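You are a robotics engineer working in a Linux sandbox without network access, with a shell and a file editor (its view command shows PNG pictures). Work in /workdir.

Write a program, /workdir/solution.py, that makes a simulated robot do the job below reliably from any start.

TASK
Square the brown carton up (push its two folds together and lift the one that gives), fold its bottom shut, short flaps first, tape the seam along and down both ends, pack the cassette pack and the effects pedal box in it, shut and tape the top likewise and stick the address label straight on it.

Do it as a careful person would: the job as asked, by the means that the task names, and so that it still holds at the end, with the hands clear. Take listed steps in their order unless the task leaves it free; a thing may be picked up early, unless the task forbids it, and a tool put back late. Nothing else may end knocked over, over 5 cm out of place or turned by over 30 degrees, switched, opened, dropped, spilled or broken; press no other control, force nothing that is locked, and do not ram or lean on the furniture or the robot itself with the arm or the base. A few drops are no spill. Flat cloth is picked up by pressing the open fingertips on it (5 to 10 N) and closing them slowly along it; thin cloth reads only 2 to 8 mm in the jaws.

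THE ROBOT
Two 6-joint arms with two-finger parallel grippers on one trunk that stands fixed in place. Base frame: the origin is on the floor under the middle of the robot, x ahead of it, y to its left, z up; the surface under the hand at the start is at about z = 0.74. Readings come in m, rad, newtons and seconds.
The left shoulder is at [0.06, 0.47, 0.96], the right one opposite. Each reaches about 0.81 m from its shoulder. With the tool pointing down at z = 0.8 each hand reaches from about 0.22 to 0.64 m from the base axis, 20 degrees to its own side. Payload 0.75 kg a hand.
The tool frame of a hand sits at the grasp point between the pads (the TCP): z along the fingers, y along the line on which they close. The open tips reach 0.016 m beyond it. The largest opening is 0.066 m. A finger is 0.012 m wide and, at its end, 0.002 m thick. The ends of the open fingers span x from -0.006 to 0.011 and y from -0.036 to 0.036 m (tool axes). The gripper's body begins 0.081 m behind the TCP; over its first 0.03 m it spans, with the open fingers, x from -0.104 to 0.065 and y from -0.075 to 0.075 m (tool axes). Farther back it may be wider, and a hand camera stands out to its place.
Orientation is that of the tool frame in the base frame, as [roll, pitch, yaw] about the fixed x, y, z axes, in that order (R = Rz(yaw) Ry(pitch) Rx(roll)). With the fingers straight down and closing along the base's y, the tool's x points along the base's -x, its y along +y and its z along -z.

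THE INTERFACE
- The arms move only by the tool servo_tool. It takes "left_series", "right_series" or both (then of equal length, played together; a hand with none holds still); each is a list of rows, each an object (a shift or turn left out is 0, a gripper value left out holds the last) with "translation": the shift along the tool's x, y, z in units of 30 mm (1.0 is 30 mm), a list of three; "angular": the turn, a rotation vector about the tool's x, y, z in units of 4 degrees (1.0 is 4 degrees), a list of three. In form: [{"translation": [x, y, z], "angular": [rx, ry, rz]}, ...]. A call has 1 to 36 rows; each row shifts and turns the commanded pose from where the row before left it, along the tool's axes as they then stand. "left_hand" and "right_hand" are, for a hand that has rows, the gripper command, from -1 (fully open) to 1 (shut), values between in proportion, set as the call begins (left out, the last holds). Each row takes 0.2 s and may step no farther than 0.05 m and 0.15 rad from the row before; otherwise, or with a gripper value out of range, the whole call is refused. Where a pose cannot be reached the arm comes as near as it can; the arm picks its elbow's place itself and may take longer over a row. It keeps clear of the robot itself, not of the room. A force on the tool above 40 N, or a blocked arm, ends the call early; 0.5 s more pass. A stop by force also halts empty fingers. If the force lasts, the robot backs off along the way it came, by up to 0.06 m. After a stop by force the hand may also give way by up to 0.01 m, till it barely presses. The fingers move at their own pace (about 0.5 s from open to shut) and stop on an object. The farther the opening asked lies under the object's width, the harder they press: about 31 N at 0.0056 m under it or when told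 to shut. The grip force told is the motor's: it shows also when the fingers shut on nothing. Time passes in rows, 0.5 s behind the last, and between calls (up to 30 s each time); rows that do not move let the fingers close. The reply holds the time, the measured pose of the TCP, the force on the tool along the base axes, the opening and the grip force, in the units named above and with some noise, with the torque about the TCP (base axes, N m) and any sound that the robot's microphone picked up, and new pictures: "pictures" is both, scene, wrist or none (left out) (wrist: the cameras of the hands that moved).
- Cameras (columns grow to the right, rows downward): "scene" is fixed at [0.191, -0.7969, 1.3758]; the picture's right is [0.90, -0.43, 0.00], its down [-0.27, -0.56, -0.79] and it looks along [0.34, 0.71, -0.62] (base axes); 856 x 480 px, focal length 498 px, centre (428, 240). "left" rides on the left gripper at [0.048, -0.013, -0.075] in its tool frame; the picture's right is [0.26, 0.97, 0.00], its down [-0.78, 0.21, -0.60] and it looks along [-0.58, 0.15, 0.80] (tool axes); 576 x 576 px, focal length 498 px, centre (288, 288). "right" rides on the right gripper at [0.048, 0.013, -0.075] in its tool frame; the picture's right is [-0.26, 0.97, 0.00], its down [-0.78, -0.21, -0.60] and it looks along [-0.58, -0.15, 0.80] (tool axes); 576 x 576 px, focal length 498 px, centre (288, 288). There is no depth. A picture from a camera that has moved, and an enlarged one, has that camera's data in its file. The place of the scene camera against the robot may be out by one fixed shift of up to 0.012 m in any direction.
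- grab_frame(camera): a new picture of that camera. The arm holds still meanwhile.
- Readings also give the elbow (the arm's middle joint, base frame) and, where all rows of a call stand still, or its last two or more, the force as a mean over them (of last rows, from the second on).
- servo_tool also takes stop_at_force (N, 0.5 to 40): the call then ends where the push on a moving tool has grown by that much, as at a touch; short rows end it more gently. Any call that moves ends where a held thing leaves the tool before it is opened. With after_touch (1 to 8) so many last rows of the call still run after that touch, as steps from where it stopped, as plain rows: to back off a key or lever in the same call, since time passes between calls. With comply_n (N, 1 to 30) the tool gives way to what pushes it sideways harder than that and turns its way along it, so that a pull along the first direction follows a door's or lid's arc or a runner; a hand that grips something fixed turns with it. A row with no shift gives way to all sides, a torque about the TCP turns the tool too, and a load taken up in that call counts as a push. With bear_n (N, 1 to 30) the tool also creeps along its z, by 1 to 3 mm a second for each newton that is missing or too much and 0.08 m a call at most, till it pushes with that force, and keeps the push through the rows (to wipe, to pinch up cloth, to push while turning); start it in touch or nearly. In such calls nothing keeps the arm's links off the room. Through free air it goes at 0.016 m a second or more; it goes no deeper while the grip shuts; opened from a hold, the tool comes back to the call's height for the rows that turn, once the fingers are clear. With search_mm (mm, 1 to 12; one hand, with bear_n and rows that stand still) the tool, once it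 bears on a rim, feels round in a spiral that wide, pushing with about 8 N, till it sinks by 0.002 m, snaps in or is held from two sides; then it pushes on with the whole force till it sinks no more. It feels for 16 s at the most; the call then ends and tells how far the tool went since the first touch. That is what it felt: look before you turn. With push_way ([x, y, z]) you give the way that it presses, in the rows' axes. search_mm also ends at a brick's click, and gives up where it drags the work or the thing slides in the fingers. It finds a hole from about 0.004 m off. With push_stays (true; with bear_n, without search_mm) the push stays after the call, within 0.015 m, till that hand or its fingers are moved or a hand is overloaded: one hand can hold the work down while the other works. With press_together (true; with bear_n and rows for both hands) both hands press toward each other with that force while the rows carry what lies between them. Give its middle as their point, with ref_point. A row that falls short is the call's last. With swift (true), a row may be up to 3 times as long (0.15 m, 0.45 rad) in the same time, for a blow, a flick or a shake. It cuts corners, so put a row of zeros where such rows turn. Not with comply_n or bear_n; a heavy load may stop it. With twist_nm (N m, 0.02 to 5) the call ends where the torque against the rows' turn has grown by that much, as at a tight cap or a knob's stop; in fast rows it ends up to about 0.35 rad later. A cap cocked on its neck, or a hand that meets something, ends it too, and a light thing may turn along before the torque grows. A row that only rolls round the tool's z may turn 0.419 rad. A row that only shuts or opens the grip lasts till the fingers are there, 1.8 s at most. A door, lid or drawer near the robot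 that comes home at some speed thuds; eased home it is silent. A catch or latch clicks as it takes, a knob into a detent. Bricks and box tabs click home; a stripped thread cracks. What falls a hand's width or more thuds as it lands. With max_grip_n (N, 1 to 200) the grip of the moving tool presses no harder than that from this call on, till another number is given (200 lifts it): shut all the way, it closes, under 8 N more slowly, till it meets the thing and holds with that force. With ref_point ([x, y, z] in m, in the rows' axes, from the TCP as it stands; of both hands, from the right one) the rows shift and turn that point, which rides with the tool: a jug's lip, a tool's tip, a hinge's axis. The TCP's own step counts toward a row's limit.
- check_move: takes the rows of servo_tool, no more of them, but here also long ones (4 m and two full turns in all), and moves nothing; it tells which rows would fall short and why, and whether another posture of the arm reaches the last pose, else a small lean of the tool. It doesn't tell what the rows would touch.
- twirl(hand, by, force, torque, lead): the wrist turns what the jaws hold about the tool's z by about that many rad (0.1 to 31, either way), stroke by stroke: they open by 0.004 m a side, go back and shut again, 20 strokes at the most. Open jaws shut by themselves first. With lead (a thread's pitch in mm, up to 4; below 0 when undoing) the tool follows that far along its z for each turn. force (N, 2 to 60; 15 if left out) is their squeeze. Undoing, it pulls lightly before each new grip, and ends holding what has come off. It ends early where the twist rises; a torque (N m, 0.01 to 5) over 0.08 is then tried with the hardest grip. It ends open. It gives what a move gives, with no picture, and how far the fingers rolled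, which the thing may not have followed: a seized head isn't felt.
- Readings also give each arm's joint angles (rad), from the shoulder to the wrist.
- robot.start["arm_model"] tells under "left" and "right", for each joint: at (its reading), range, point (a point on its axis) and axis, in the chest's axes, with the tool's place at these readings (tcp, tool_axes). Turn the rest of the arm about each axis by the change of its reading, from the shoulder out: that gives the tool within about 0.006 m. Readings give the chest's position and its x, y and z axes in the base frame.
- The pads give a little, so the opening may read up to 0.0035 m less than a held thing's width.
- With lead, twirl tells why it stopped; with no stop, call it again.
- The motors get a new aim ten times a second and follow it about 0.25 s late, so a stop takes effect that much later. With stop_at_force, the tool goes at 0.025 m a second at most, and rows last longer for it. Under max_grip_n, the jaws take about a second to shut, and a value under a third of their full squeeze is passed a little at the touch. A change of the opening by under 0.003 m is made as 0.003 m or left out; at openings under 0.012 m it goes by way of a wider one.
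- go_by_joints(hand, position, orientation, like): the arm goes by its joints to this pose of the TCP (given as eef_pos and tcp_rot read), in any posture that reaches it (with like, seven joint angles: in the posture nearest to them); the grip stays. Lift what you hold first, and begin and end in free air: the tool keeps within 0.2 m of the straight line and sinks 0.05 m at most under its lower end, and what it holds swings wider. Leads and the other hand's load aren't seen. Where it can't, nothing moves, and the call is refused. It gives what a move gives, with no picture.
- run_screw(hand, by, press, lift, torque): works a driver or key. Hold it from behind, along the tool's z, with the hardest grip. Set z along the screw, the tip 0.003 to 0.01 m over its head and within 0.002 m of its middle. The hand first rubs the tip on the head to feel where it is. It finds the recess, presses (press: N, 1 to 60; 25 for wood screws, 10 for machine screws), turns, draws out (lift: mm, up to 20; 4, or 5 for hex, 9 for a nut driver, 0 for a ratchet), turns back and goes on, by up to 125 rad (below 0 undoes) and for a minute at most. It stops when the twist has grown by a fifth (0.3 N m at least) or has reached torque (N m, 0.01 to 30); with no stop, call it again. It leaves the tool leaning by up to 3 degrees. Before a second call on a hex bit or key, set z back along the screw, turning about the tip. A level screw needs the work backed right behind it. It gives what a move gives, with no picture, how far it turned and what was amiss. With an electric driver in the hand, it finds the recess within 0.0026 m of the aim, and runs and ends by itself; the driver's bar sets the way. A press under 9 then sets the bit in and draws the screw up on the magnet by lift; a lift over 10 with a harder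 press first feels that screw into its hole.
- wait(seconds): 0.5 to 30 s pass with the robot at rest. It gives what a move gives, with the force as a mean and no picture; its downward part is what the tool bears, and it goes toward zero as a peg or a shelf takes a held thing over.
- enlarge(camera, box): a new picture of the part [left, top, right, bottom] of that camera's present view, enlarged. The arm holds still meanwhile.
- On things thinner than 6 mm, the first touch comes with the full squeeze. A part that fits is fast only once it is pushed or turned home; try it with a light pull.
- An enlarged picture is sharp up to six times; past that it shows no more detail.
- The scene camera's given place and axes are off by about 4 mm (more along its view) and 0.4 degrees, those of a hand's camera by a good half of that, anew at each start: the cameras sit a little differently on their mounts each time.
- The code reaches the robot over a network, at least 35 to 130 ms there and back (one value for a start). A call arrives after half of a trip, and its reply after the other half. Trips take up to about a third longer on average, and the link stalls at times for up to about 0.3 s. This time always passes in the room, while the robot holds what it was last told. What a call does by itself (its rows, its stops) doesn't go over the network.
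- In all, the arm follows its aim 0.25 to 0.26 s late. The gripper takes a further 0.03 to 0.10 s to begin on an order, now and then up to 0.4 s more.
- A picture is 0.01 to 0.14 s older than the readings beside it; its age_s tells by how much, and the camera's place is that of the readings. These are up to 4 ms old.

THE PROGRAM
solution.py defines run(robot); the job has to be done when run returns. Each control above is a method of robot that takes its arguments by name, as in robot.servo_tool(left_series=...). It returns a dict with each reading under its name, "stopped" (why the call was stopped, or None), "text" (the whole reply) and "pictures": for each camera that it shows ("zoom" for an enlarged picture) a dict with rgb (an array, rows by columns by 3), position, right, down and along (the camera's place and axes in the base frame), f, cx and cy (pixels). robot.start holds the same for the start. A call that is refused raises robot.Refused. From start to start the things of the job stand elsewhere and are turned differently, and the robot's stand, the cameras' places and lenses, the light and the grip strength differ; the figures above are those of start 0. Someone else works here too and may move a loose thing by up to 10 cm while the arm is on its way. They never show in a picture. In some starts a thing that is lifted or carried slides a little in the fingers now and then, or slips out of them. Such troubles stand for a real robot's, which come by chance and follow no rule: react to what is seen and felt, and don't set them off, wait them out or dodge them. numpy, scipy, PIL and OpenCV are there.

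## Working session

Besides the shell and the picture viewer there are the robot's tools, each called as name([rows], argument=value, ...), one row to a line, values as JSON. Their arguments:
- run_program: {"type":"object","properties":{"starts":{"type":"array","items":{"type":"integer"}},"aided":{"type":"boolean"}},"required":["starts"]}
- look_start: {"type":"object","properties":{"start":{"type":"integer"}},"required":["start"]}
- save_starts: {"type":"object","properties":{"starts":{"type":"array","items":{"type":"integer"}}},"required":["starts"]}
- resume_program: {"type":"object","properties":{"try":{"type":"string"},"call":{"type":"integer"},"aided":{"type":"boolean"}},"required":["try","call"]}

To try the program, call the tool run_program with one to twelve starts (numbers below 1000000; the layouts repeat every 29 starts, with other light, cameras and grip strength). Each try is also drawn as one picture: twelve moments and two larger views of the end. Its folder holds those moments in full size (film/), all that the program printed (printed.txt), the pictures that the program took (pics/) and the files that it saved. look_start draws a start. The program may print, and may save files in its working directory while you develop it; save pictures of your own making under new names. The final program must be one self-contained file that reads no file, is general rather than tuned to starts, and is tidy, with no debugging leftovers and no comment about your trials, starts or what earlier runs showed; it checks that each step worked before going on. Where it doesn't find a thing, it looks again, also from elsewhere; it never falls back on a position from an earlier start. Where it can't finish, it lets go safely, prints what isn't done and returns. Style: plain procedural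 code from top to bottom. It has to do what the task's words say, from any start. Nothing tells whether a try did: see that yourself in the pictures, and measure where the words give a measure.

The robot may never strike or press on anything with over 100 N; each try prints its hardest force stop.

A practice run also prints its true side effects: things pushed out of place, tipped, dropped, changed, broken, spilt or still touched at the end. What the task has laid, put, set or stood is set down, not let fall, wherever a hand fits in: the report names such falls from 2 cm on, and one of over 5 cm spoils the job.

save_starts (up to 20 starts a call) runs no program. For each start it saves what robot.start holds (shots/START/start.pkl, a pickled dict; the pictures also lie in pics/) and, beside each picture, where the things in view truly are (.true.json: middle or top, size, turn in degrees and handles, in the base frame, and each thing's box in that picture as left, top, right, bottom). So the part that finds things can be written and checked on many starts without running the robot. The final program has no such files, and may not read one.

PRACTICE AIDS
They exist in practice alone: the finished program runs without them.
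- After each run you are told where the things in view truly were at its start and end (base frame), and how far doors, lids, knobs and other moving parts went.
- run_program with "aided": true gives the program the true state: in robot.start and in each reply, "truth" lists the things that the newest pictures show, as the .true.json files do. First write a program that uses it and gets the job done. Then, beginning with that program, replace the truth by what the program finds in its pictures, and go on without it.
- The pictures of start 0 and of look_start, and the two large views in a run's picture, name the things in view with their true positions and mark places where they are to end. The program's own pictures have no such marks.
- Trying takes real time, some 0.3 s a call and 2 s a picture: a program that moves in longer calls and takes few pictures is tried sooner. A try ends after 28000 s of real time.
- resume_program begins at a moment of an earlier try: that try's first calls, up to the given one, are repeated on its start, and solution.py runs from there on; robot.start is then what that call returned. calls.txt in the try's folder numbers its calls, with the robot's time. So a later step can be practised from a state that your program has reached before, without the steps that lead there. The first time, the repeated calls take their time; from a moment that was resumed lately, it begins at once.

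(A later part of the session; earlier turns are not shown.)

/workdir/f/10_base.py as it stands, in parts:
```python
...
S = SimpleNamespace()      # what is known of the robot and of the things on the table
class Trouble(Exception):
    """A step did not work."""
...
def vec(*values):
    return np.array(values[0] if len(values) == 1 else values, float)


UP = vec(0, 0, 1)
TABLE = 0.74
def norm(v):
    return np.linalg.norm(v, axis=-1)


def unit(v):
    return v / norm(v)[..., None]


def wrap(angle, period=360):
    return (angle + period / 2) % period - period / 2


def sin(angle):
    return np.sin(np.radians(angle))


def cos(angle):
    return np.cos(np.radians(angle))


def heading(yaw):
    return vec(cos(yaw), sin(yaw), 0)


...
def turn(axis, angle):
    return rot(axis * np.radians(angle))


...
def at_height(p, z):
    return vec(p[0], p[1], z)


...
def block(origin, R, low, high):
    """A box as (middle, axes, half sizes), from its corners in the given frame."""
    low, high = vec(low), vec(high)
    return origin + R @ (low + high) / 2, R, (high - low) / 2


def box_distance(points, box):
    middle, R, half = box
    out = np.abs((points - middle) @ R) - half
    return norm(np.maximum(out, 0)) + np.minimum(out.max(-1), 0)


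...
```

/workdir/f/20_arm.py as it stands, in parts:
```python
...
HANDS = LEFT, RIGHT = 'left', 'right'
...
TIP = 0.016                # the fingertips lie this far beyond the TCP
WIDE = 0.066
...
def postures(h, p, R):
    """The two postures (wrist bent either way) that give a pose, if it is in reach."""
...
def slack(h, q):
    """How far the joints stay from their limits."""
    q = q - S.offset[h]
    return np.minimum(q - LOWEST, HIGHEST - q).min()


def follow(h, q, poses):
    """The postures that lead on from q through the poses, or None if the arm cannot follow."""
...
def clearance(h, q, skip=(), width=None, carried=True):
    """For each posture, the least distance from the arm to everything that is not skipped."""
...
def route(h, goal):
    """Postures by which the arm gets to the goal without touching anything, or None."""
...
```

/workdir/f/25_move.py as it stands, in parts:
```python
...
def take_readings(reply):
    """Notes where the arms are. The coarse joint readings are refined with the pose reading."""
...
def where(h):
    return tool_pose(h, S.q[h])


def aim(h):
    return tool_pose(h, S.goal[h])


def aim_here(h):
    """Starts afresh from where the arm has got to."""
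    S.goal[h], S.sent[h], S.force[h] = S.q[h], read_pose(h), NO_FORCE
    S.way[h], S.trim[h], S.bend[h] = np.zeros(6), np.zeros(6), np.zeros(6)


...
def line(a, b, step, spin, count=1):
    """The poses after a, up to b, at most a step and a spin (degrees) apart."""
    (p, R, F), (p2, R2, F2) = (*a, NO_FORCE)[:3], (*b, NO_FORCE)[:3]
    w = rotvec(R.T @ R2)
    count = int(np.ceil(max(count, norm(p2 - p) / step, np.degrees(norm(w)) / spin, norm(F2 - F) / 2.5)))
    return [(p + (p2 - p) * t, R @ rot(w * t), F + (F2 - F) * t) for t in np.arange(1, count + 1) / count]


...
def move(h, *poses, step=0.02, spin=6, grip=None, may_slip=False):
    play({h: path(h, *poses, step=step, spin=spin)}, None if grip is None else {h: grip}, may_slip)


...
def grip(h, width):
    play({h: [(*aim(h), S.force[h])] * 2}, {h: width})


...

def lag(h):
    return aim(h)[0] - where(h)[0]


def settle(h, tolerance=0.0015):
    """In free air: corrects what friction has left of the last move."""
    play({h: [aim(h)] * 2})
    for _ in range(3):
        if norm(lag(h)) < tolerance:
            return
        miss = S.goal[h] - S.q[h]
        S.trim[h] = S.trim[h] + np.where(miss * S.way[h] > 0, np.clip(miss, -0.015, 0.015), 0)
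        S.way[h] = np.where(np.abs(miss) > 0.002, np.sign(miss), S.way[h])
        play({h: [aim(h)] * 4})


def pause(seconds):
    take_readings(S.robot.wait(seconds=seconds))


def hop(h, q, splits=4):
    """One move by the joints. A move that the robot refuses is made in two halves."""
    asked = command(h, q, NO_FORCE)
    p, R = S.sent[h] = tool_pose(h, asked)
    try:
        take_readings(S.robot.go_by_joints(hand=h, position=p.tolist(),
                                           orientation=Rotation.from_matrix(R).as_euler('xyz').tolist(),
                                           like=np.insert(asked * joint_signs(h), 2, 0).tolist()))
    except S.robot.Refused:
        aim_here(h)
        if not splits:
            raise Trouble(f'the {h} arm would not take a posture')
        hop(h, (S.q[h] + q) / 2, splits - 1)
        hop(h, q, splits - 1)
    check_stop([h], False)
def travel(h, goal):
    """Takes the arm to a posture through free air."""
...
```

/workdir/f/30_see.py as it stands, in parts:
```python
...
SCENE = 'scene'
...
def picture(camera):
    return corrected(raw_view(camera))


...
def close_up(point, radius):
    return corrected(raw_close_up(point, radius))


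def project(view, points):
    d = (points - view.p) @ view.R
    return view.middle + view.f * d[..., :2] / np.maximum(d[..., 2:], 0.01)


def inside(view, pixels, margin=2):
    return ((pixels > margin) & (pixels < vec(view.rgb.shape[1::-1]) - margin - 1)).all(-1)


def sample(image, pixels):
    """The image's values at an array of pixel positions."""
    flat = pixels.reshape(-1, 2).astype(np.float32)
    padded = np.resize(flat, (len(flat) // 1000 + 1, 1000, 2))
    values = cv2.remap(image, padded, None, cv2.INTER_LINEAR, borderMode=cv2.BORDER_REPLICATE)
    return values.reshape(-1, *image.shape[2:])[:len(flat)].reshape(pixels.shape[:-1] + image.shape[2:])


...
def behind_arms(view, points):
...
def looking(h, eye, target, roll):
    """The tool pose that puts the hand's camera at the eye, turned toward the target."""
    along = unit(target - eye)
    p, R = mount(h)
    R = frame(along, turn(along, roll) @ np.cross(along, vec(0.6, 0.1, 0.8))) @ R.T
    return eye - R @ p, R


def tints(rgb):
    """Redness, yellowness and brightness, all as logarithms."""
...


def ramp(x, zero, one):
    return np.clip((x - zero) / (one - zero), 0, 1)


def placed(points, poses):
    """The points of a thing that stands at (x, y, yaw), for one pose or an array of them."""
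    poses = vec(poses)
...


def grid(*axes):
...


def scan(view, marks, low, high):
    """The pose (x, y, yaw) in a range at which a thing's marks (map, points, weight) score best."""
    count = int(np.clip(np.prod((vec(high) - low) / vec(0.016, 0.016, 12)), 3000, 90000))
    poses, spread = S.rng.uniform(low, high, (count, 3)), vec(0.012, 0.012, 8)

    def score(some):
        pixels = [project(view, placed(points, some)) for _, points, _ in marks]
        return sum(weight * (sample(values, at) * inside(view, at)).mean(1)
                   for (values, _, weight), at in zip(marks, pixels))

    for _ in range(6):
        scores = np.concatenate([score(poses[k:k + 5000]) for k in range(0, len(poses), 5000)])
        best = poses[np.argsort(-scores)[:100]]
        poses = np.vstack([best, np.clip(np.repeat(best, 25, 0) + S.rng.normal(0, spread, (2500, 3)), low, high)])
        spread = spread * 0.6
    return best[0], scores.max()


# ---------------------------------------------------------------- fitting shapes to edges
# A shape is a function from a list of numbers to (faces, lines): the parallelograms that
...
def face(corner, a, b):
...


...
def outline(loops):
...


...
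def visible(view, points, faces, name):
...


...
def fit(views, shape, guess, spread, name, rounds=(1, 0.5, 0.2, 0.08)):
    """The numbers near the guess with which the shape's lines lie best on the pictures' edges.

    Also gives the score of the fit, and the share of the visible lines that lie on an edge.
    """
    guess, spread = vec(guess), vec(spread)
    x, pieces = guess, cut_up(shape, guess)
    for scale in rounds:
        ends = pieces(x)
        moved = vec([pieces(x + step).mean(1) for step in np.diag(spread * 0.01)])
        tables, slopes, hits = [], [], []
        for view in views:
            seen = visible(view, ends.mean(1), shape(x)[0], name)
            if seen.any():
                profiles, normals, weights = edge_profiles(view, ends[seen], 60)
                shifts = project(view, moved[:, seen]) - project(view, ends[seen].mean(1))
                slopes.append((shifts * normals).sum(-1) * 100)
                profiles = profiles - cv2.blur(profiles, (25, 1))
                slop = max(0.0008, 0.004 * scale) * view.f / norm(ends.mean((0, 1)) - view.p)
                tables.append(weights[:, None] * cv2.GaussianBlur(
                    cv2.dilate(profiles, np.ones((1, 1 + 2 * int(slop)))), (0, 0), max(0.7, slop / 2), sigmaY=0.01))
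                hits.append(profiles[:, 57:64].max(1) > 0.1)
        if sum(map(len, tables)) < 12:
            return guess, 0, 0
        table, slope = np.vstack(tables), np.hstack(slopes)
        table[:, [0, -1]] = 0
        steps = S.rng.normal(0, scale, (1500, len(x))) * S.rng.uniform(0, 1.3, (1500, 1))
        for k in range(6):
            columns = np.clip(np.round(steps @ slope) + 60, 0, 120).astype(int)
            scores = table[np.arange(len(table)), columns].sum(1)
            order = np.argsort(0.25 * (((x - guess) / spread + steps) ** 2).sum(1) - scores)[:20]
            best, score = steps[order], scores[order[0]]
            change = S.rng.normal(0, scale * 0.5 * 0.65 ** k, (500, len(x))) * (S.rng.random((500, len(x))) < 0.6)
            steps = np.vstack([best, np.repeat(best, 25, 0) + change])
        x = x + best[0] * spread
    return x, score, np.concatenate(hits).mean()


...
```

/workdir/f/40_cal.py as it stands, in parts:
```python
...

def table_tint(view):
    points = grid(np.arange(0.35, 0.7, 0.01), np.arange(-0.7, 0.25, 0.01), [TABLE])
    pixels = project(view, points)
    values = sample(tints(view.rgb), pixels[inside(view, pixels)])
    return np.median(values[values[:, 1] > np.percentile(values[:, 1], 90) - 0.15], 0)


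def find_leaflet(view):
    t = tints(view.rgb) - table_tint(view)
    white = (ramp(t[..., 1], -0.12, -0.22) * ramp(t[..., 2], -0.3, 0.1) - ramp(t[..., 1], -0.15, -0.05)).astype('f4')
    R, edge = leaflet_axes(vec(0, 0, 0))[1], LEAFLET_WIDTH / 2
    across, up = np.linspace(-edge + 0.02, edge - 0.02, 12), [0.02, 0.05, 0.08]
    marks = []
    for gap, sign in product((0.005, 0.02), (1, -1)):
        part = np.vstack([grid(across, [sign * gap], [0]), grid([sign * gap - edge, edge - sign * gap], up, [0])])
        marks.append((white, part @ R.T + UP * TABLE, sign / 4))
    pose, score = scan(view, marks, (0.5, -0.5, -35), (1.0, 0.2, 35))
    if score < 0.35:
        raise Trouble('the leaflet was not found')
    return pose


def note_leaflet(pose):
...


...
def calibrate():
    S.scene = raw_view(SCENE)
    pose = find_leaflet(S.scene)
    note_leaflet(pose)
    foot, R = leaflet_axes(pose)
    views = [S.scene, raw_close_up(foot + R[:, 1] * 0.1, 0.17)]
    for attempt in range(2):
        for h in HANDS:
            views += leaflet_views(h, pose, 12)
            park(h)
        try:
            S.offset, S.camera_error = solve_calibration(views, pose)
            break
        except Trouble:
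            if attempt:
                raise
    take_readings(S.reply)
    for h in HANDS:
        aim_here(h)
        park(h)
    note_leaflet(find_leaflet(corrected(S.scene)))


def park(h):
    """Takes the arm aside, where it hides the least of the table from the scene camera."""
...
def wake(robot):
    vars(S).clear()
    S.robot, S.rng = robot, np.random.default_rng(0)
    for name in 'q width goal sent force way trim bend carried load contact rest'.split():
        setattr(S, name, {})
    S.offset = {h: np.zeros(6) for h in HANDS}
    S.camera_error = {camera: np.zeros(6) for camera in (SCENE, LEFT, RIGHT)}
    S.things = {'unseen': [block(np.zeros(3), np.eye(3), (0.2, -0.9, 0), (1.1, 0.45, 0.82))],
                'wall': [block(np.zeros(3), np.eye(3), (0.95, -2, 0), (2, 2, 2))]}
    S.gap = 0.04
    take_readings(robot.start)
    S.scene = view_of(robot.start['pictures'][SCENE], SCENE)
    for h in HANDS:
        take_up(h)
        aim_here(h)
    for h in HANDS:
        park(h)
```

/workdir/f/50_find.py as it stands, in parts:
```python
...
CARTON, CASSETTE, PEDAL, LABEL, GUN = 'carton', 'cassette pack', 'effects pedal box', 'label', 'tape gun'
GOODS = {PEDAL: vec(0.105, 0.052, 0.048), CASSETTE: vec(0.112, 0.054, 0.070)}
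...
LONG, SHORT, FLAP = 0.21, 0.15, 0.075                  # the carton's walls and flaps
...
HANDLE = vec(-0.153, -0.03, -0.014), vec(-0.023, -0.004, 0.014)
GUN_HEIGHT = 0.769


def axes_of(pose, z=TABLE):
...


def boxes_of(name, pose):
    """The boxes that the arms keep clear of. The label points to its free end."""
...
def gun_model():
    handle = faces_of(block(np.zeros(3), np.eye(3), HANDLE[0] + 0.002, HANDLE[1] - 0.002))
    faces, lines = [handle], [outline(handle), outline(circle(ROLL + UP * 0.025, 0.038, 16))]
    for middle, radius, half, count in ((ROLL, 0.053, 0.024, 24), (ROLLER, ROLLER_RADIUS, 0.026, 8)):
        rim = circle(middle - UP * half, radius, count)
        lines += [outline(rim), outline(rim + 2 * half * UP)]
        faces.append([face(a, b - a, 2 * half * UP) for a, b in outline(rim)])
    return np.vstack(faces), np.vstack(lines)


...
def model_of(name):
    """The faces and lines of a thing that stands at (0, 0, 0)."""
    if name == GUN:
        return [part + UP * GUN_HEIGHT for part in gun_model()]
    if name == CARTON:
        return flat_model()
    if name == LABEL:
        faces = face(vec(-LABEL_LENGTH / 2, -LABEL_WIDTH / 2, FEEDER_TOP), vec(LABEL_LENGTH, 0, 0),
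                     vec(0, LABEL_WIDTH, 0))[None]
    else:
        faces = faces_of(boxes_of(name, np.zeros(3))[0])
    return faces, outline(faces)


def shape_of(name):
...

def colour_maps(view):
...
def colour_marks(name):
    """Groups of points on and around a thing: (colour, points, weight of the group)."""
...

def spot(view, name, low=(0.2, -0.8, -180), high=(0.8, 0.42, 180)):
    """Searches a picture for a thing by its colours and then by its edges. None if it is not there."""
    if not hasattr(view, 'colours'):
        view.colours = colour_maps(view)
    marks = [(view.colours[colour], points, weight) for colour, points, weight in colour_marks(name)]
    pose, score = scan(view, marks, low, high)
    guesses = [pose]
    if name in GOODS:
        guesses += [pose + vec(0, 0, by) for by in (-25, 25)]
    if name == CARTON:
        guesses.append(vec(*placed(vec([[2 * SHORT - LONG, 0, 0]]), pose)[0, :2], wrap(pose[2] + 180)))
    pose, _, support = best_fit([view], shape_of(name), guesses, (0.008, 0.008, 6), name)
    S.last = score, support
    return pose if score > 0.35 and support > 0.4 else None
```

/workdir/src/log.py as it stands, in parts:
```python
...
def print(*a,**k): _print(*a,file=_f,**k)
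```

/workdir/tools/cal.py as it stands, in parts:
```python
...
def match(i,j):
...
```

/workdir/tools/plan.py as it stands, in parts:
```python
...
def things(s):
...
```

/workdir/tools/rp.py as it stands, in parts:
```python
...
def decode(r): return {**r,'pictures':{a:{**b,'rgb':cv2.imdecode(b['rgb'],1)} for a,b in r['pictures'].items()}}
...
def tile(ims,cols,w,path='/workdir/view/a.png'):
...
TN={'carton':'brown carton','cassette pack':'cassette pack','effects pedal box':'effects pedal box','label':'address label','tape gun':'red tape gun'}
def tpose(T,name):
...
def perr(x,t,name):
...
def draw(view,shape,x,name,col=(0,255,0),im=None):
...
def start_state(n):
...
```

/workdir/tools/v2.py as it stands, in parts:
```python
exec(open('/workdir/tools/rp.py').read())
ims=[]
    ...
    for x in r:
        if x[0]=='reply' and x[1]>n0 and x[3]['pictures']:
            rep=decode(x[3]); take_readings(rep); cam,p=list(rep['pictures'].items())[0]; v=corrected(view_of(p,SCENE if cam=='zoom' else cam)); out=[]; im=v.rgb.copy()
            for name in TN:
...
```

View /workdir/view/a.png

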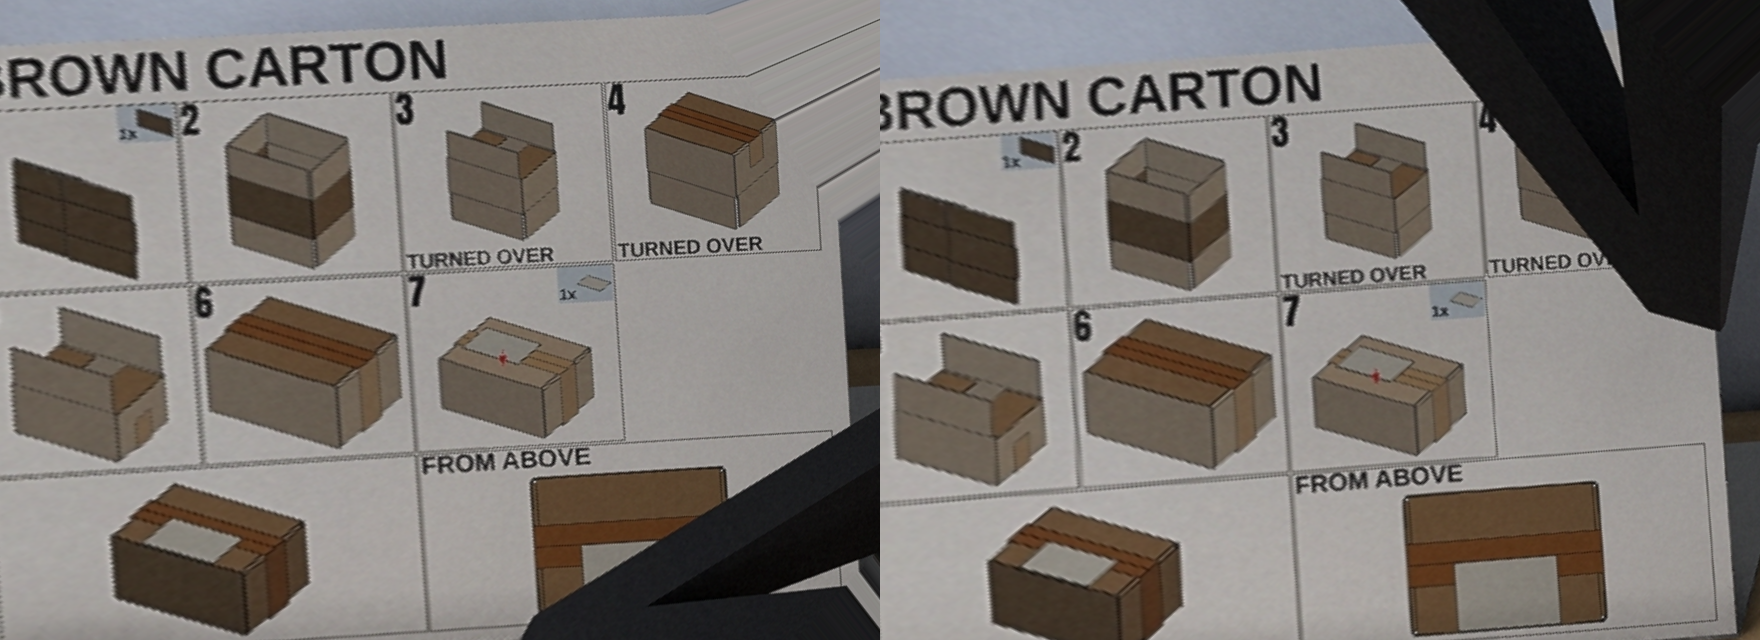

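```bash
cd /workdir; python3 - <<'E'
s=open('tools/v2.py').read()
s=s.replace("        if x[0]=='reply' and x[1]>n0 and x[3]['pictures']:\n            rep=decode(x[3]); take_readings(rep);","        if x[0]=='reply' and 'left_width' in x[3]: take_readings(x[3])\n        if x[0]=='reply' and x[1]>n0 and x[3]['pictures']:\n            rep=decode(x[3]);")
open('tools/v2.py','w').write(s)
E
python3 tools/v2.py
```

```text
t9 scene carto [0.9 1.5 0.3] 1.00/1.7 casse [ 0.6 -0.1  2.2] 0.98/1.0 effec [ 1.5 -0.7  1.6] 1.00/1.0 label [0.6 0.5 0.8] 1.00/1.2 tape  [2.7 1.5 0.7] 0.92/1.0
t9 zoom carto [0.4 1.  0.3] 1.00/1.7 casse [1.1 0.9 0.8] 0.98/1.1 effec [1.  0.3 0.2] 1.00/1.0 label [-0.1  1.4  0.3] 1.00/0.9 tape  [2.3 1.8 0.9] 0.96/1.0
t9 left carto [0.6 3.  0.2] 0.98/1.7
t9 right carto [ 0.  -2.   0.5] 1.00/1.5
t9 zoom casse [0.5 1.1 1.2] 1.00/0.0X label [0.  1.5 0.5] 1.00/1.2
t9 left casse [1.6 2.9 0.3] 1.00/0.0X label [-1.   3.4  0.9] 1.00/1.2
t9 right label [ 1.3 -3.3  0.6] 1.00/1.2
t9 zoom carto [1.7 1.2 0.3] 1.00/0.8X casse [0.7 1.1 0.6] 0.98/1.1 label [-0.4  1.5  0.6] 1.00/0.7X
t9 left casse [ 0.7  2.6 -0. ] 1.00/1.0 label [ 6. -7.  4.] 0.00/0.4X
t9 zoom effec [0.5 0.6 0.5] 1.00/1.0
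t9 left casse [-0.   3.7  0.6] 0.98/1.1 effec [1.5 1.9 0.4] 1.00/1.0
t9 zoom carto [0.4 1.6 0.3] 1.00/1.7 tape  [1.5 1.8 0.6] 0.95/1.0
t9 right tape  [1.8 1.6 0.2] 0.95/1.0
20 scene carto [-0.8  2.1 -0.2] 0.98/1.3 casse [0.9 2.  1. ] 1.00/1.0 effec [-1.5  1.5  1.6] 1.00/1.1 label [-0.4  0.9  1.1] 1.00/1.2 tape  [ 1.5 -2.4  1.2] 0.99/1.0X
20 zoom carto [-1.1  1.8 -0.1] 0.98/1.4X casse [1.2 1.1 0.6] 0.96/1.0 label [0.1 1.5 0. ] 1.00/1.2 tape  [-0.4 -1.7 -0.1] 1.00/1.0
20 left carto [-0.8  1.3 -0.2] 0.97/1.7
20 right carto [-1.4  0.9 -0.1] 0.93/1.7
20 zoom label [0.5 0.8 0.3] 1.00/1.2
20 left label [-0.3  0.9  0.5] 1.00/0.9X
20 right casse [-1.   2.7  1.7] 1.00/0.9X label [0.3 3.8 0.4] 1.00/1.2
20 zoom carto [0.6 2.4 0. ] 1.00/1.1X casse [0.2 1.5 0.4] 1.00/1.1 label [ 0.   1.5 -0. ] 1.00/0.9
20 left carto [ 1.7  2.7 -0.2] 0.98/0.9X casse [-0.1  1.2 -0.1] 1.00/1.1 effec [-1.   2.2  0.5] 1.00/1.0 label [-0.4  0.9 -0.1] 1.00/0.9
20 zoom casse [0.  1.4 0.6] 1.00/0.0X effec [-0.8  1.8  0.3] 1.00/1.0X
20 left casse [1.1 1.  0.9] 1.00/1.1 effec [-0.6  1.4  1. ] 1.00/1.1 label [-0.3 -0.6  0.4] 1.00/0.9X
20 zoom tape  [ 1.  -2.1 -0.4] 0.99/1.0
20 right tape  [0.4 1.6 0.2] 0.89/1.0
```

View /workdir/view/a.png

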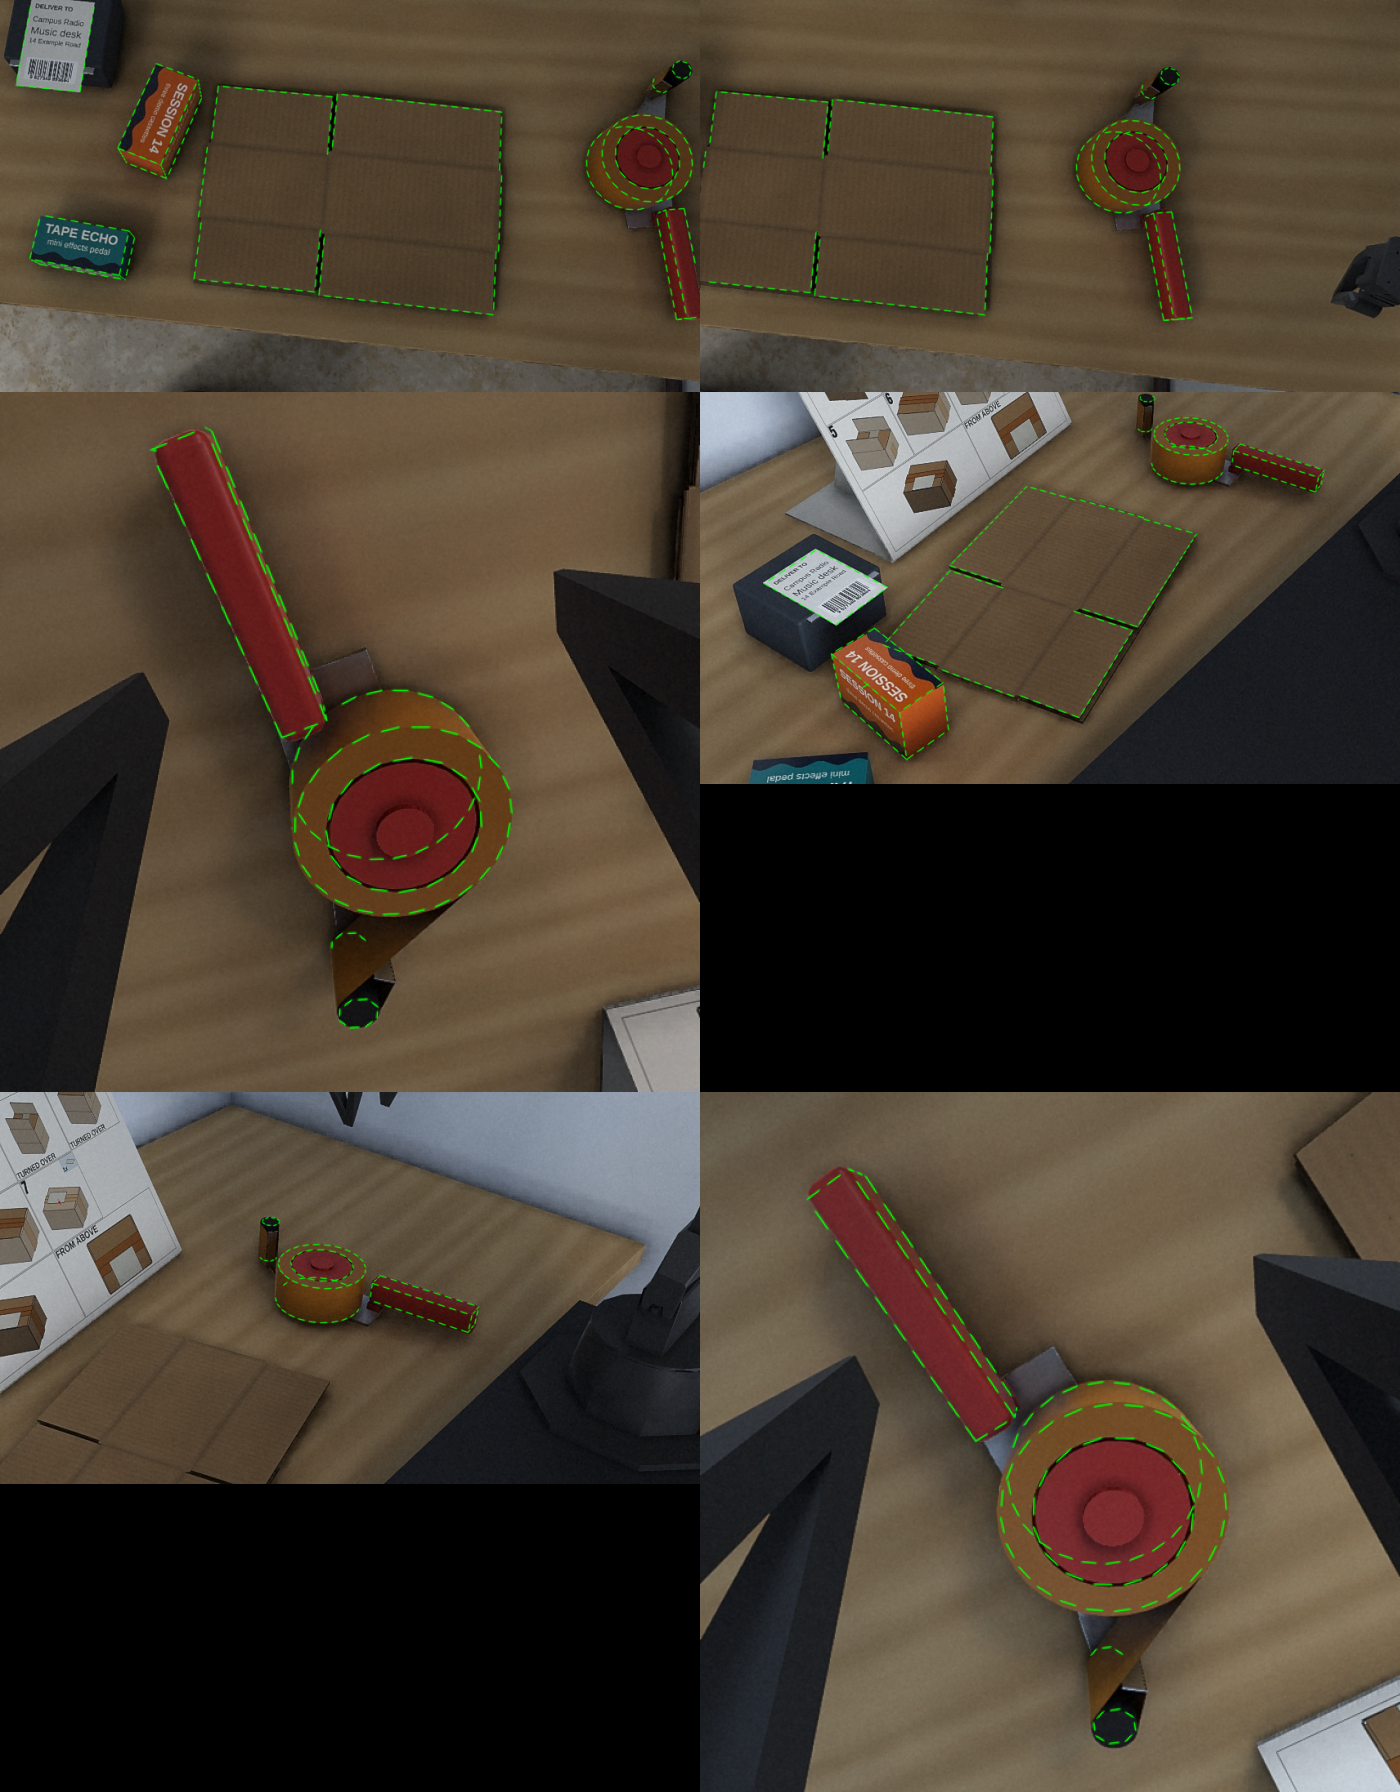

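```bash
cd /workdir; cat exp/b1.py | head -8 | cut -c1-200; python3 - <<'E'
import re
s=open('/workdir/f/30_see.py').read()
a=s.index('def scan('); b=s.index('# ---------------------------------------------------------------- fitting shapes')
s=s[:a]+'''def match(view, marks, poses):
    """For each pose (x, y, yaw), how well a thing's marks (map, points, weight) agree with a picture."""
    pixels = [project(view, placed(points, poses)) for _, points, _ in marks]
    return sum(weight * (sample(values, at) * inside(view, at)).mean(-1)
               for (values, _, weight), at in zip(marks, pixels))


def scan(view, marks, low, high, allowed=lambda poses: True):
    """The pose in a range that matches best, and its score."""
    count = int(np.clip(np.prod((vec(high) - low) / vec(0.016, 0.016, 12)), 3000, 90000))
    poses, spread = S.rng.uniform(low, high, (count, 3)), vec(0.012, 0.012, 8)
    for _ in range(6):
        scores = np.concatenate([match(view, marks, poses[k:k + 5000]) for k in range(0, len(poses), 5000)])
        scores = scores * allowed(poses)
        best = poses[np.argsort(-scores)[:100]]
        poses = np.vstack([best, np.clip(np.repeat(best, 25, 0) + S.rng.normal(0, spread, (2500, 3)), low, high)])
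        spread = spread * 0.6
    return best[0], scores.max()


'''+s[b:]
s=s.replace('''    Also gives the score of the fit, and the share of the visible lines that lie on an edge.
''','''    Also gives the score of the fit, in all and for each visible piece of line.
''')
s=s.replace("tables, slopes, hits = [], [], []","tables, slopes, length = [], [], 0")
s=s.replace("                hits.append(profiles[:, 57:64].max(1) > 0.1)\n","                length += weights.sum()\n")
s=s.replace("        if sum(map(len, tables)) < 12:","        if length < 8:")
s=s.replace("return x, score, np.concatenate(hits).mean()","return x, score, score / length")
s=s.replace('''def ramp(x, zero, one):''','''def table_tint(views):
    points = grid(np.arange(0.35, 0.65, 0.01), np.arange(-0.65, 0.25, 0.01), [TABLE])
    pixels = [project(view, points) for view in views]
    values = np.vstack([sample(tints(view.rgb), at)[inside(view, at)] for view, at in zip(views, pixels)])
    return np.median(values[values[:, 1] > np.percentile(values[:, 1], 85) - 0.15], 0)


def ramp(x, zero, one):''')
open('/workdir/f/30_see.py','w').write(s)

s=open('/workdir/f/40_cal.py').read()
a=s.index('def table_tint'); b=s.index('def find_leaflet'); s=s[:a]+s[b:]
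s=s.replace("t = tints(view.rgb) - table_tint(view)","t = tints(view.rgb) - table_tint([view])")
s=s.replace('''    take_readings(S.reply)
    for h in HANDS:
        aim_here(h)
        park(h)
''','''    S.table_tint = {camera: table_tint([view for view in views if view.camera == camera]) for camera in S.camera_error}
    take_readings(S.reply)
    for h in HANDS:
        aim_here(h)
        park(h)
''')
s=s.replace("load contact rest'","load contact rest pose'")
open('/workdir/f/40_cal.py','w').write(s)

s=open('/workdir/f/25_move.py').read()
s=s.replace('''def lag(h):
    return aim(h)[0] - where(h)[0]
''','''def lag(h):
    """How far the point with which the hand works stays behind its aim."""
    (p, R), (p2, R2) = aim(h), where(h)
    return p - p2 + (R - R2) @ S.contact[h]


def feel(h, pose, force, most=0.015):
    """Presses on the surface that should be at the pose, and tells how far off it really is."""
    way, off = unit(force), np.zeros(3)
    while norm(off) < most:
        move(h, (pose[0] + off, pose[1], force), step=0.005)
        miss = lag(h) @ way
        off = off - way * miss
        if miss > -0.002:
            break
    if norm(off) > most:
        raise Trouble(f'the {h} hand did not meet what it felt for')
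    move(h, (pose[0] + off, pose[1], force))
    return off


def poised(point, R, x=0.0, y=0.0):
    """The pose that puts the fingertips (or a point beside them) at a place."""
    return point - R @ vec(x, y, TIP), R


def moved(pose, by):
    return (pose[0] + by, *pose[1:])


def turned(pose, point, axis, angle):
    Q = turn(axis, angle)
    return (point + Q @ (pose[0] - point), Q @ pose[1], *pose[2:])
''')
open('/workdir/f/25_move.py','w').write(s)

s=open('/workdir/f/50_find.py').read()
s=s.replace("t = tints(view.rgb) - table_tint(view)\n    red, yellow, bright = np.moveaxis(t, -1, 0)","red, yellow, bright = np.moveaxis(tints(view.rgb) - S.table_tint[view.camera], -1, 0)")
s=s.replace("        faces.append([face(a, b - a, 2 * half * UP) for a, b in outline(rim)])\n","""        caps = rim[(np.arange(count // 2)[:, None] + [0, 1, count // 2, count // 2 + 1]) % count]
        faces += [[face(a, b - a, 2 * half * UP) for a, b in outline(rim)], caps, caps + 2 * half * UP]
""")
s=s.replace("for part in gun_model()]","for part in gun_model()]")
a=s.index('def spot(')
s=s[:a]+'''def colours(view):
    if not hasattr(view, 'colours'):
        view.colours = colour_maps(view)
    return view.colours


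def resembles(view, name, pose):
    """Whether what the picture shows of a thing at this pose has its colours. None if it shows too little."""
    marks = []
    for colour, points, weight in colour_marks(name):
        seen = visible(view, placed(points, pose), np.zeros((0, 4, 3)), name)
        if seen.mean() >= 0.3:
            marks.append((colours(view)[colour], points[seen], weight))
    if sum(weight for _, _, weight in marks if weight > 0) < 0.5:
        return None
    return match(view, marks, pose) / sum(weight for _, _, weight in marks if weight > 0) > 0.4


def spot(view, name, low=(0.2, -0.8, -180), high=(0.8, 0.42, 180)):
    """Searches a picture for a thing by its colours and then by its edges. None if it is not there."""
    def allowed(poses):
        points = poses * vec(1, 1, 0) + UP * (TABLE + 0.03)
        gaps = [box_distance(points, box) for other in (GUN, 'leaflet') if other != name
                for box in S.things.get(other, [])]
        return (np.min(gaps, 0) > 0.02) & (poses[:, 0] > S.near_edge) & (poses[:, 1] < S.left_edge)

    marks = [(colours(view)[colour], points, weight) for colour, points, weight in colour_marks(name)]
    guesses = [scan(view, marks, low, high, allowed)[0]]
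    if name in GOODS:
        guesses += [guesses[0] + vec(0, 0, by) for by in (-25, 25)]
    if name == CARTON:
        guesses.append(vec(*placed(vec([[2 * SHORT - LONG, 0, 0]]), guesses[0])[0, :2], wrap(guesses[0][2] + 180)))
    pose, _, quality = best_fit([view], shape_of(name), guesses, (0.008, 0.008, 6), name)
    return pose if quality > GOOD_FIT and resembles(view, name, pose) else None


def table_edges(view):
    """The x of the table's near edge and the y of its left edge."""
    def edge(places, points_at):
        shares = []
        for place in places:
            points = np.vstack([points_at(place + step) for step in (-0.02, -0.01, 0.01, 0.02)])
            pixels = project(view, points)
            seen = (inside(view, pixels) & ~behind_arms(view, points)).reshape(4, -1).all(0)
            brown = sample(colours(view)['brown'], pixels).reshape(4, -1)[:, seen]
            shares.append(vec(-1, -1, 1, 1) @ brown.sum(1) / (seen.sum() + 3) / 2)
        return places[np.argmax(np.abs(shares))] if np.abs(shares).max() > 0.25 else None

    near = edge(np.arange(0.14, 0.4, 0.004), lambda x: grid([x], np.arange(-0.6, 0.2, 0.02), [TABLE]))
    left = edge(np.arange(0.2, 0.5, 0.004), lambda y: grid(np.arange(0.36, 0.9, 0.015), [y], [TABLE]))
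    return near or 0.3, left or 0.3


def note(name, pose):
    S.pose[name], S.things[name] = vec(pose), boxes_of(name, pose)


def is_free(h):
    return not len(S.carried[h]) and not S.force[h].any()


def view_from(h, target, way, far=0.3):
    """Takes the hand's camera to a place that lies this way from the target. None if it cannot get there."""
    options = [q for _ in range(300)
               for q in postures(h, *looking(h, target + unit(unit(way) + S.rng.normal(0, 0.2, 3)) * far, target,
                                             S.rng.uniform(0, 360))) if slack(h, q) > 0.15]
    for q in sorted(options, key=lambda q: norm(q - S.q[h]))[:80]:
        if clearance(h, q, width=WIDE)[0] > S.gap + 0.01 and route(h, q) is not None:
            travel(h, q)
            grip(h, WIDE)
            return picture(h)
    return None


def table_views(first):
    """Pictures of the table, one after the other: from the scene camera, then from the free hands."""
    yield first
    free = [h for h in HANDS if is_free(h)]
    for h in free:
        park(h)
    yield picture(SCENE)
    for h, x, y in ((RIGHT, 0.48, -0.55), (LEFT, 0.5, 0.15), (RIGHT, 0.48, -0.2), (LEFT, 0.38, 0.05),
                    (LEFT, 0.6, 0.25), (RIGHT, 0.4, -0.68), (RIGHT, 0.6, -0.45)):
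        view = view_from(h, vec(x, y, TABLE), UP, 0.42) if h in free else None
        if view:
            yield view
            park(h)


def locate(name, first=None):
    """Searches the whole table for a thing."""
    for view in table_views(first or picture(SCENE)):
        pose = spot(view, name)
        if pose is not None:
            return note(name, pose)
    raise Trouble(f'the {name} was not found')


def look_again(name, *hands):
    """Brings a thing's pose up to date from close by, and searches for the thing if it has gone."""
    before = S.pose[name]
    views = [picture(h) for h in hands] + [close_up(S.things[name][0][0], 0.25 if name in (CARTON, GUN) else 0.16)]
    pose, _, quality = fit(views, shape_of(name), before, (0.006, 0.006, 4), name)
    verdicts = [resembles(view, name, pose) for view in views]
    if quality > GOOD_FIT and any(verdicts):
        return note(name, pose)
    for view in views:
        pose = spot(view, name, before - vec(0.13, 0.13, 180), before + vec(0.13, 0.13, 180))
        if pose is not None:
            return note(name, fit(views, shape_of(name), pose, (0.003, 0.003, 2), name)[0])
    for h in hands:
        back_off(h)
    locate(name)


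def back_off(h, by=0.06):
    """Draws the hand back and up, as far as it can go."""
    p, R = aim(h)
    for way in (unit(UP - R[:, 2]), -R[:, 2], UP):
        if follow(h, S.goal[h], line((p, R), (p + way * by, R), 0.02, 6)) is not None:
            return move(h, (p + way * by, R), step=0.012)


def survey():
    view = picture(SCENE)
    S.near_edge, S.left_edge = table_edges(view)
    for name in (GUN, CARTON, LABEL, *GOODS):
        locate(name, view)
    del S.things['unseen']
    S.gap = 0.02


# ---------------------------------------------------------------- the opened carton
# Lying on its side, it has the pose (x, y, yaw, opening angle). Standing, it has the pose
# (x, y, yaw, shear, and the angles of its four upper flaps), and its rim is at S.rim.
# It then has the axes d (from end B to end A) and f (from the near wall to the far one).

NEAR, END_A, FAR, END_B = 4, 5, 6, 7
HALF_LONG, HALF_SHORT, END = 0.1067, 0.0767, 0.1085     # to the hinges, and to the outside of an end
BOARD = 0.0035
BOTTOM_UP, UPRIGHT, FLOOR = 0.913, 0.8395, 0.748


def tube(corners, axis, angles, lower_flaps):
    faces = []
    for (a, b), hinge, angle in zip(outline(vec(corners)), (0.0505, 0.047) * 2, angles):
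        along = unit(b - a)
        inward = np.cross(axis, along)
        inward = inward * np.sign(inward @ (np.mean(corners, 0) - a))
        a2, width = a + along * 0.004, b - a - along * 0.008
        faces += [face(a - axis * 0.0505, b - a, axis * (0.0505 + hinge)),
                  face(a2 + axis * hinge - (inward * cos(angle) - axis * sin(angle)) * 0.001 * sin(angle), width,
                       FLAP * (axis * cos(angle) + inward * sin(angle)))]
        if lower_flaps:
            faces.append(face(a2 - axis * hinge, width, -axis * FLAP))
    faces = vec(faces)
    per_wall = faces.reshape(4, -1, 4, 3)
    lines = [outline(per_wall[:, 0])[k::4] for k in ((1,) if lower_flaps else (0, 1))]
    return faces, np.vstack(lines + [outline(per_wall[:, 1:])[k::4] for k in (1, 2, 3)] + [outline(per_wall[:, 1])[::4]])


def lying(pose):
    o, R = axes_of(pose, TABLE + 0.001)
    u, wall = R[:, 0] * (LONG / 2 + 0.002), (R[:, 0] * cos(pose[3]) + UP * sin(pose[3])) * (SHORT + 0.005)
    return tube([o - u, o + u, o + u + wall, o - u + wall], -R[:, 1], [0] * 4, True)


def standing(pose):
    c, d = at_height(pose, S.rim - 0.047), heading(pose[2]) * (HALF_LONG + 0.001)
    f = heading(pose[2] - 90 + pose[3]) * (HALF_SHORT + 0.001)
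    return tube([c - d - f, c + d - f, c + d + f, c - d + f], UP, pose[4:], S.rim == BOTTOM_UP)


def note_carton(pose):
    S.pose[CARTON] = pose = vec(pose)
    o, R = axes_of(pose)
    points = ((lying if len(pose) == 4 else standing)(pose)[0].reshape(-1, 3) - o) @ R
    S.things[CARTON] = [block(o, R, points.min(0) - 0.001, points.max(0) + 0.003)]
    if len(pose) > 4:
        S.c, S.d, S.f = at_height(pose, S.rim), R[:, 0], -R[:, 1]


def on_carton(s, w, z):
    """A place along d, along f and above the rim."""
    return S.c + S.d * s + S.f * w + UP * z


def look_at_carton(*hands, expect=None):
    """Brings the opened carton's pose up to date. expect gives the angles that should have changed."""
    guess = S.pose[CARTON].copy()
    shape, spread = (lying, vec(0.006, 0.006, 3, 4)) if len(guess) == 4 else (standing, vec(0.006, 0.006, 3, 1, *[3] * 4))
    for k, angle in (expect or {}).items():
        guess[k] = angle
    views = [picture(h) for h in hands] + [close_up(S.things[CARTON][0][0], 0.23)]
    near = [guess] + [guess + np.pad(by, (0, len(guess) - 3)) for by in grid((-0.015, 0.015), (-0.015, 0.015), [0])]
    pose, _, quality = best_fit(views, shape, near, spread, CARTON)
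    if quality < GOOD_FIT:
        around = grid(*[np.linspace(-0.1, 0.1, 9)] * 2, (-12, 0, 12))
        pose, _, quality = best_fit(views, shape, guess + np.pad(around, ((0, 0), (0, len(guess) - 3))), spread, CARTON)
    for h in HANDS:
        view = view_from(h, S.things[CARTON][0][0], UP, 0.4) if quality < GOOD_FIT and is_free(h) else None
        if view:
            views.append(view)
            pose, _, quality = best_fit([view], shape, guess + np.pad(around, ((0, 0), (0, len(guess) - 3))), spread, CARTON)
    if quality < GOOD_FIT:
        raise Trouble('the carton was not found')
    for k in expect or {}:
        tries = [np.r_[pose[:k], angle, pose[k + 1:]] for angle in np.arange(2, 125, 12)]
        pose = best_fit(views, shape, [pose] + tries, np.where(np.arange(len(pose)) == k, 4, spread / 4), CARTON)[0]
    note_carton(fit(views, shape, pose, spread / 2, CARTON)[0] if expect else pose)
    return S.pose[CARTON]


'''
s=s.replace("GUN_HEIGHT = 0.769\n","GUN_HEIGHT = 0.769\nGOOD_FIT = 0.15\n")
open('/workdir/f/50_find.py','w').write(s)
s=open('/workdir/tools/rp.py').read()
s=s.replace("load contact rest'","load contact rest pose'").replace("    T={}\n","    T={}; S.table_tint={SCENE:table_tint([S.scene])}; note_leaflet(find_leaflet(S.scene)); S.near_edge,S.left_edge=table_edges(S.scene)\n")
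open('/workdir/tools/rp.py','w').write(s)
E
cat > tools/v1.py <<'E'
exec(open('/workdir/tools/rp.py').read())
ims=[]; _bf=best_fit; L={}
def best_fit(*a): r=_bf(*a); S.last=r[2]; return r
for n in map(int,sys.argv[1:]) if sys.argv[1:] else range(29):
    st,T=start_state(n); v=S.scene; out=[]; im=v.rgb.copy(); t0=time.time(); P={}
    for name in (GUN,CARTON,LABEL,PEDAL,CASSETTE):
        x=spot(v,name); e=perr(x,tpose(T,name),name); out.append(f'{"--" if x is None else "?" if e is None else round(norm(e[:2]))} {S.last:.2f}'); P[name]=x
        if x is not None: draw(v,shape_of(name),x,name,im=im); note(name,x)
    print(n,' | '.join(out),round(S.near_edge,3),round(S.left_edge,3)); L[n]=dict(found=P,truth={k:tpose(T,k) for k in TN},edges=(S.near_edge,S.left_edge),leaflet=S.things['leaflet'])
    for a,b in (((S.near_edge,-0.7),(S.near_edge,S.left_edge)),((S.near_edge,S.left_edge),(0.8,S.left_edge))): cv2.line(im,*[tuple(project(v,vec(*p,TABLE)).astype(int).tolist()) for p in (a,b)],(255,0,255),2)
    ims.append(im)
tile(ims,6,320); pickle.dump(L,open('/workdir/view/layouts.pkl','wb'))
E
python3 tools/v1.py
```

```text
def gbj(h,p,R,flip=0,q=None):
    ensure(); q=ik(h,p,R)[flip] if q is None else q; qq=q-OFF[h]; pp,RR=fk(h,qq+droop(h,q))[:2]; s=SIDE[h]; j=qq*A(s,1,1,s,1,s)
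    S.r=S.robot.go_by_joints(hand=h,position=[float(x) for x in pp],orientation=[float(x) for x in Rot.from_matrix(RR).as_euler('xyz')],like=[j[0],j[1],0,*map(float,j[2:])])
    S.sent[h]=(pp,RR); S.sag[h]*=0; S.synced[h]=1; S.cmd[h]=(p,R); S.q[h]=q; S.way[h]*=0
def run(robot):
    print(np.degrees(S.q['left']).round(),np.degrees(joints(S.r,'left')).round())
    mv('left',S.cmd['left'][0],grip=-1)
    P=S.c+S.d*0.11-UP*0.03; L=lookpose('left',P+S.d*0.16+UP*0.1,P,0.83); gbj('left',L[0]+UP*0.05,L[1]); pic('left')
0 ? 0.35 | 5 0.33 | 4 0.39 | 6 0.23 | 3 0.36 0.264 0.26
1 -- 0.00 | 12 0.35 | 15 0.37 | 16 0.22 | 11 0.18 0.184 0.32
2 ? 0.22 | 10 0.35 | 7 0.37 | 8 0.26 | 11 0.20 0.312 0.4
3 ? 0.24 | 4 0.34 | 5 0.39 | 4 0.25 | 3 0.20 0.18 0.304
4 11 0.24 | ? 0.28 | 15 0.31 | 14 0.16 | 11 0.27 0.192 0.364
5 5 0.27 | 4 0.31 | 6 0.38 | 6 0.26 | 5 0.23 0.312 0.364
6 ? 0.24 | 5 0.32 | 6 0.40 | 9 0.23 | 7 0.26 0.3 0.316
7 ? 0.24 | 1 0.36 | 5 0.44 | 3 0.28 | 3 0.23 0.316 0.308
8 2 0.21 | 3 0.34 | 3 0.36 | 4 0.23 | -- 0.14 0.256 0.356
9 5 0.23 | 4 0.31 | 3 0.39 | 4 0.20 | 4 0.20 0.316 0.408
10 ? 0.24 | 2 0.34 | 5 0.43 | -- 0.00 | 4 0.24 0.256 0.312
11 ? 0.22 | 2 0.33 | 10 0.39 | 5 0.24 | 8 0.16 0.308 0.416
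12 ? 0.23 | 5 0.33 | 6 0.37 | -- 0.29 | 7 0.24 0.256 0.352
13 ? 0.26 | 4 0.34 | 7 0.44 | 4 0.24 | 3 0.19 0.184 0.304
14 ? 0.25 | 3 0.36 | 6 0.35 | 5 0.27 | 5 0.23 0.312 0.408
15 ? 0.22 | 8 0.30 | 8 0.40 | 7 0.24 | -- 0.11 0.316 0.36
16 ? 0.25 | 4 0.33 | 3 0.43 | 4 0.23 | 6 0.24 0.304 0.316
17 ? 0.25 | 5 0.34 | 5 0.46 | 4 0.26 | 4 0.22 0.26 0.368
18 24 0.21 | 14 0.30 | 19 0.34 | -- 0.16 | -- 0.15 0.204 0.36
19 ? 0.25 | ? 0.30 | 3 0.44 | 4 0.27 | 4 0.23 0.164 0.304
20 30 0.23 | 21 0.21 | -- 0.00 | 19 0.23 | 22 0.20 0.236 0.3
21 ? 0.23 | 13 0.28 | 13 0.35 | 11 0.21 | 8 0.30 0.22 0.356
22 ? 0.26 | 10 0.34 | 10 0.37 | 9 0.24 | 10 0.24 0.264 0.368
23 ? 0.23 | ? 0.31 | 3 0.35 | 2 0.26 | 3 0.16 0.196 0.412
24 ? 0.24 | -- 0.15 | 8 0.44 | 9 0.23 | 7 0.25 0.208 0.316
25 ? 0.25 | 5 0.34 | 5 0.49 | 5 0.31 | 6 0.24 0.172 0.256
26 ? 0.22 | 4 0.28 | 3 0.39 | 4 0.26 | 4 0.20 0.304 0.36
27 6 0.25 | 6 0.35 | 6 0.45 | -- 0.00 | 5 0.25 0.26 0.364
28 ? 0.28 | ? 0.36 | 12 0.36 | 11 0.21 | 12 0.29 0.212 0.308
```

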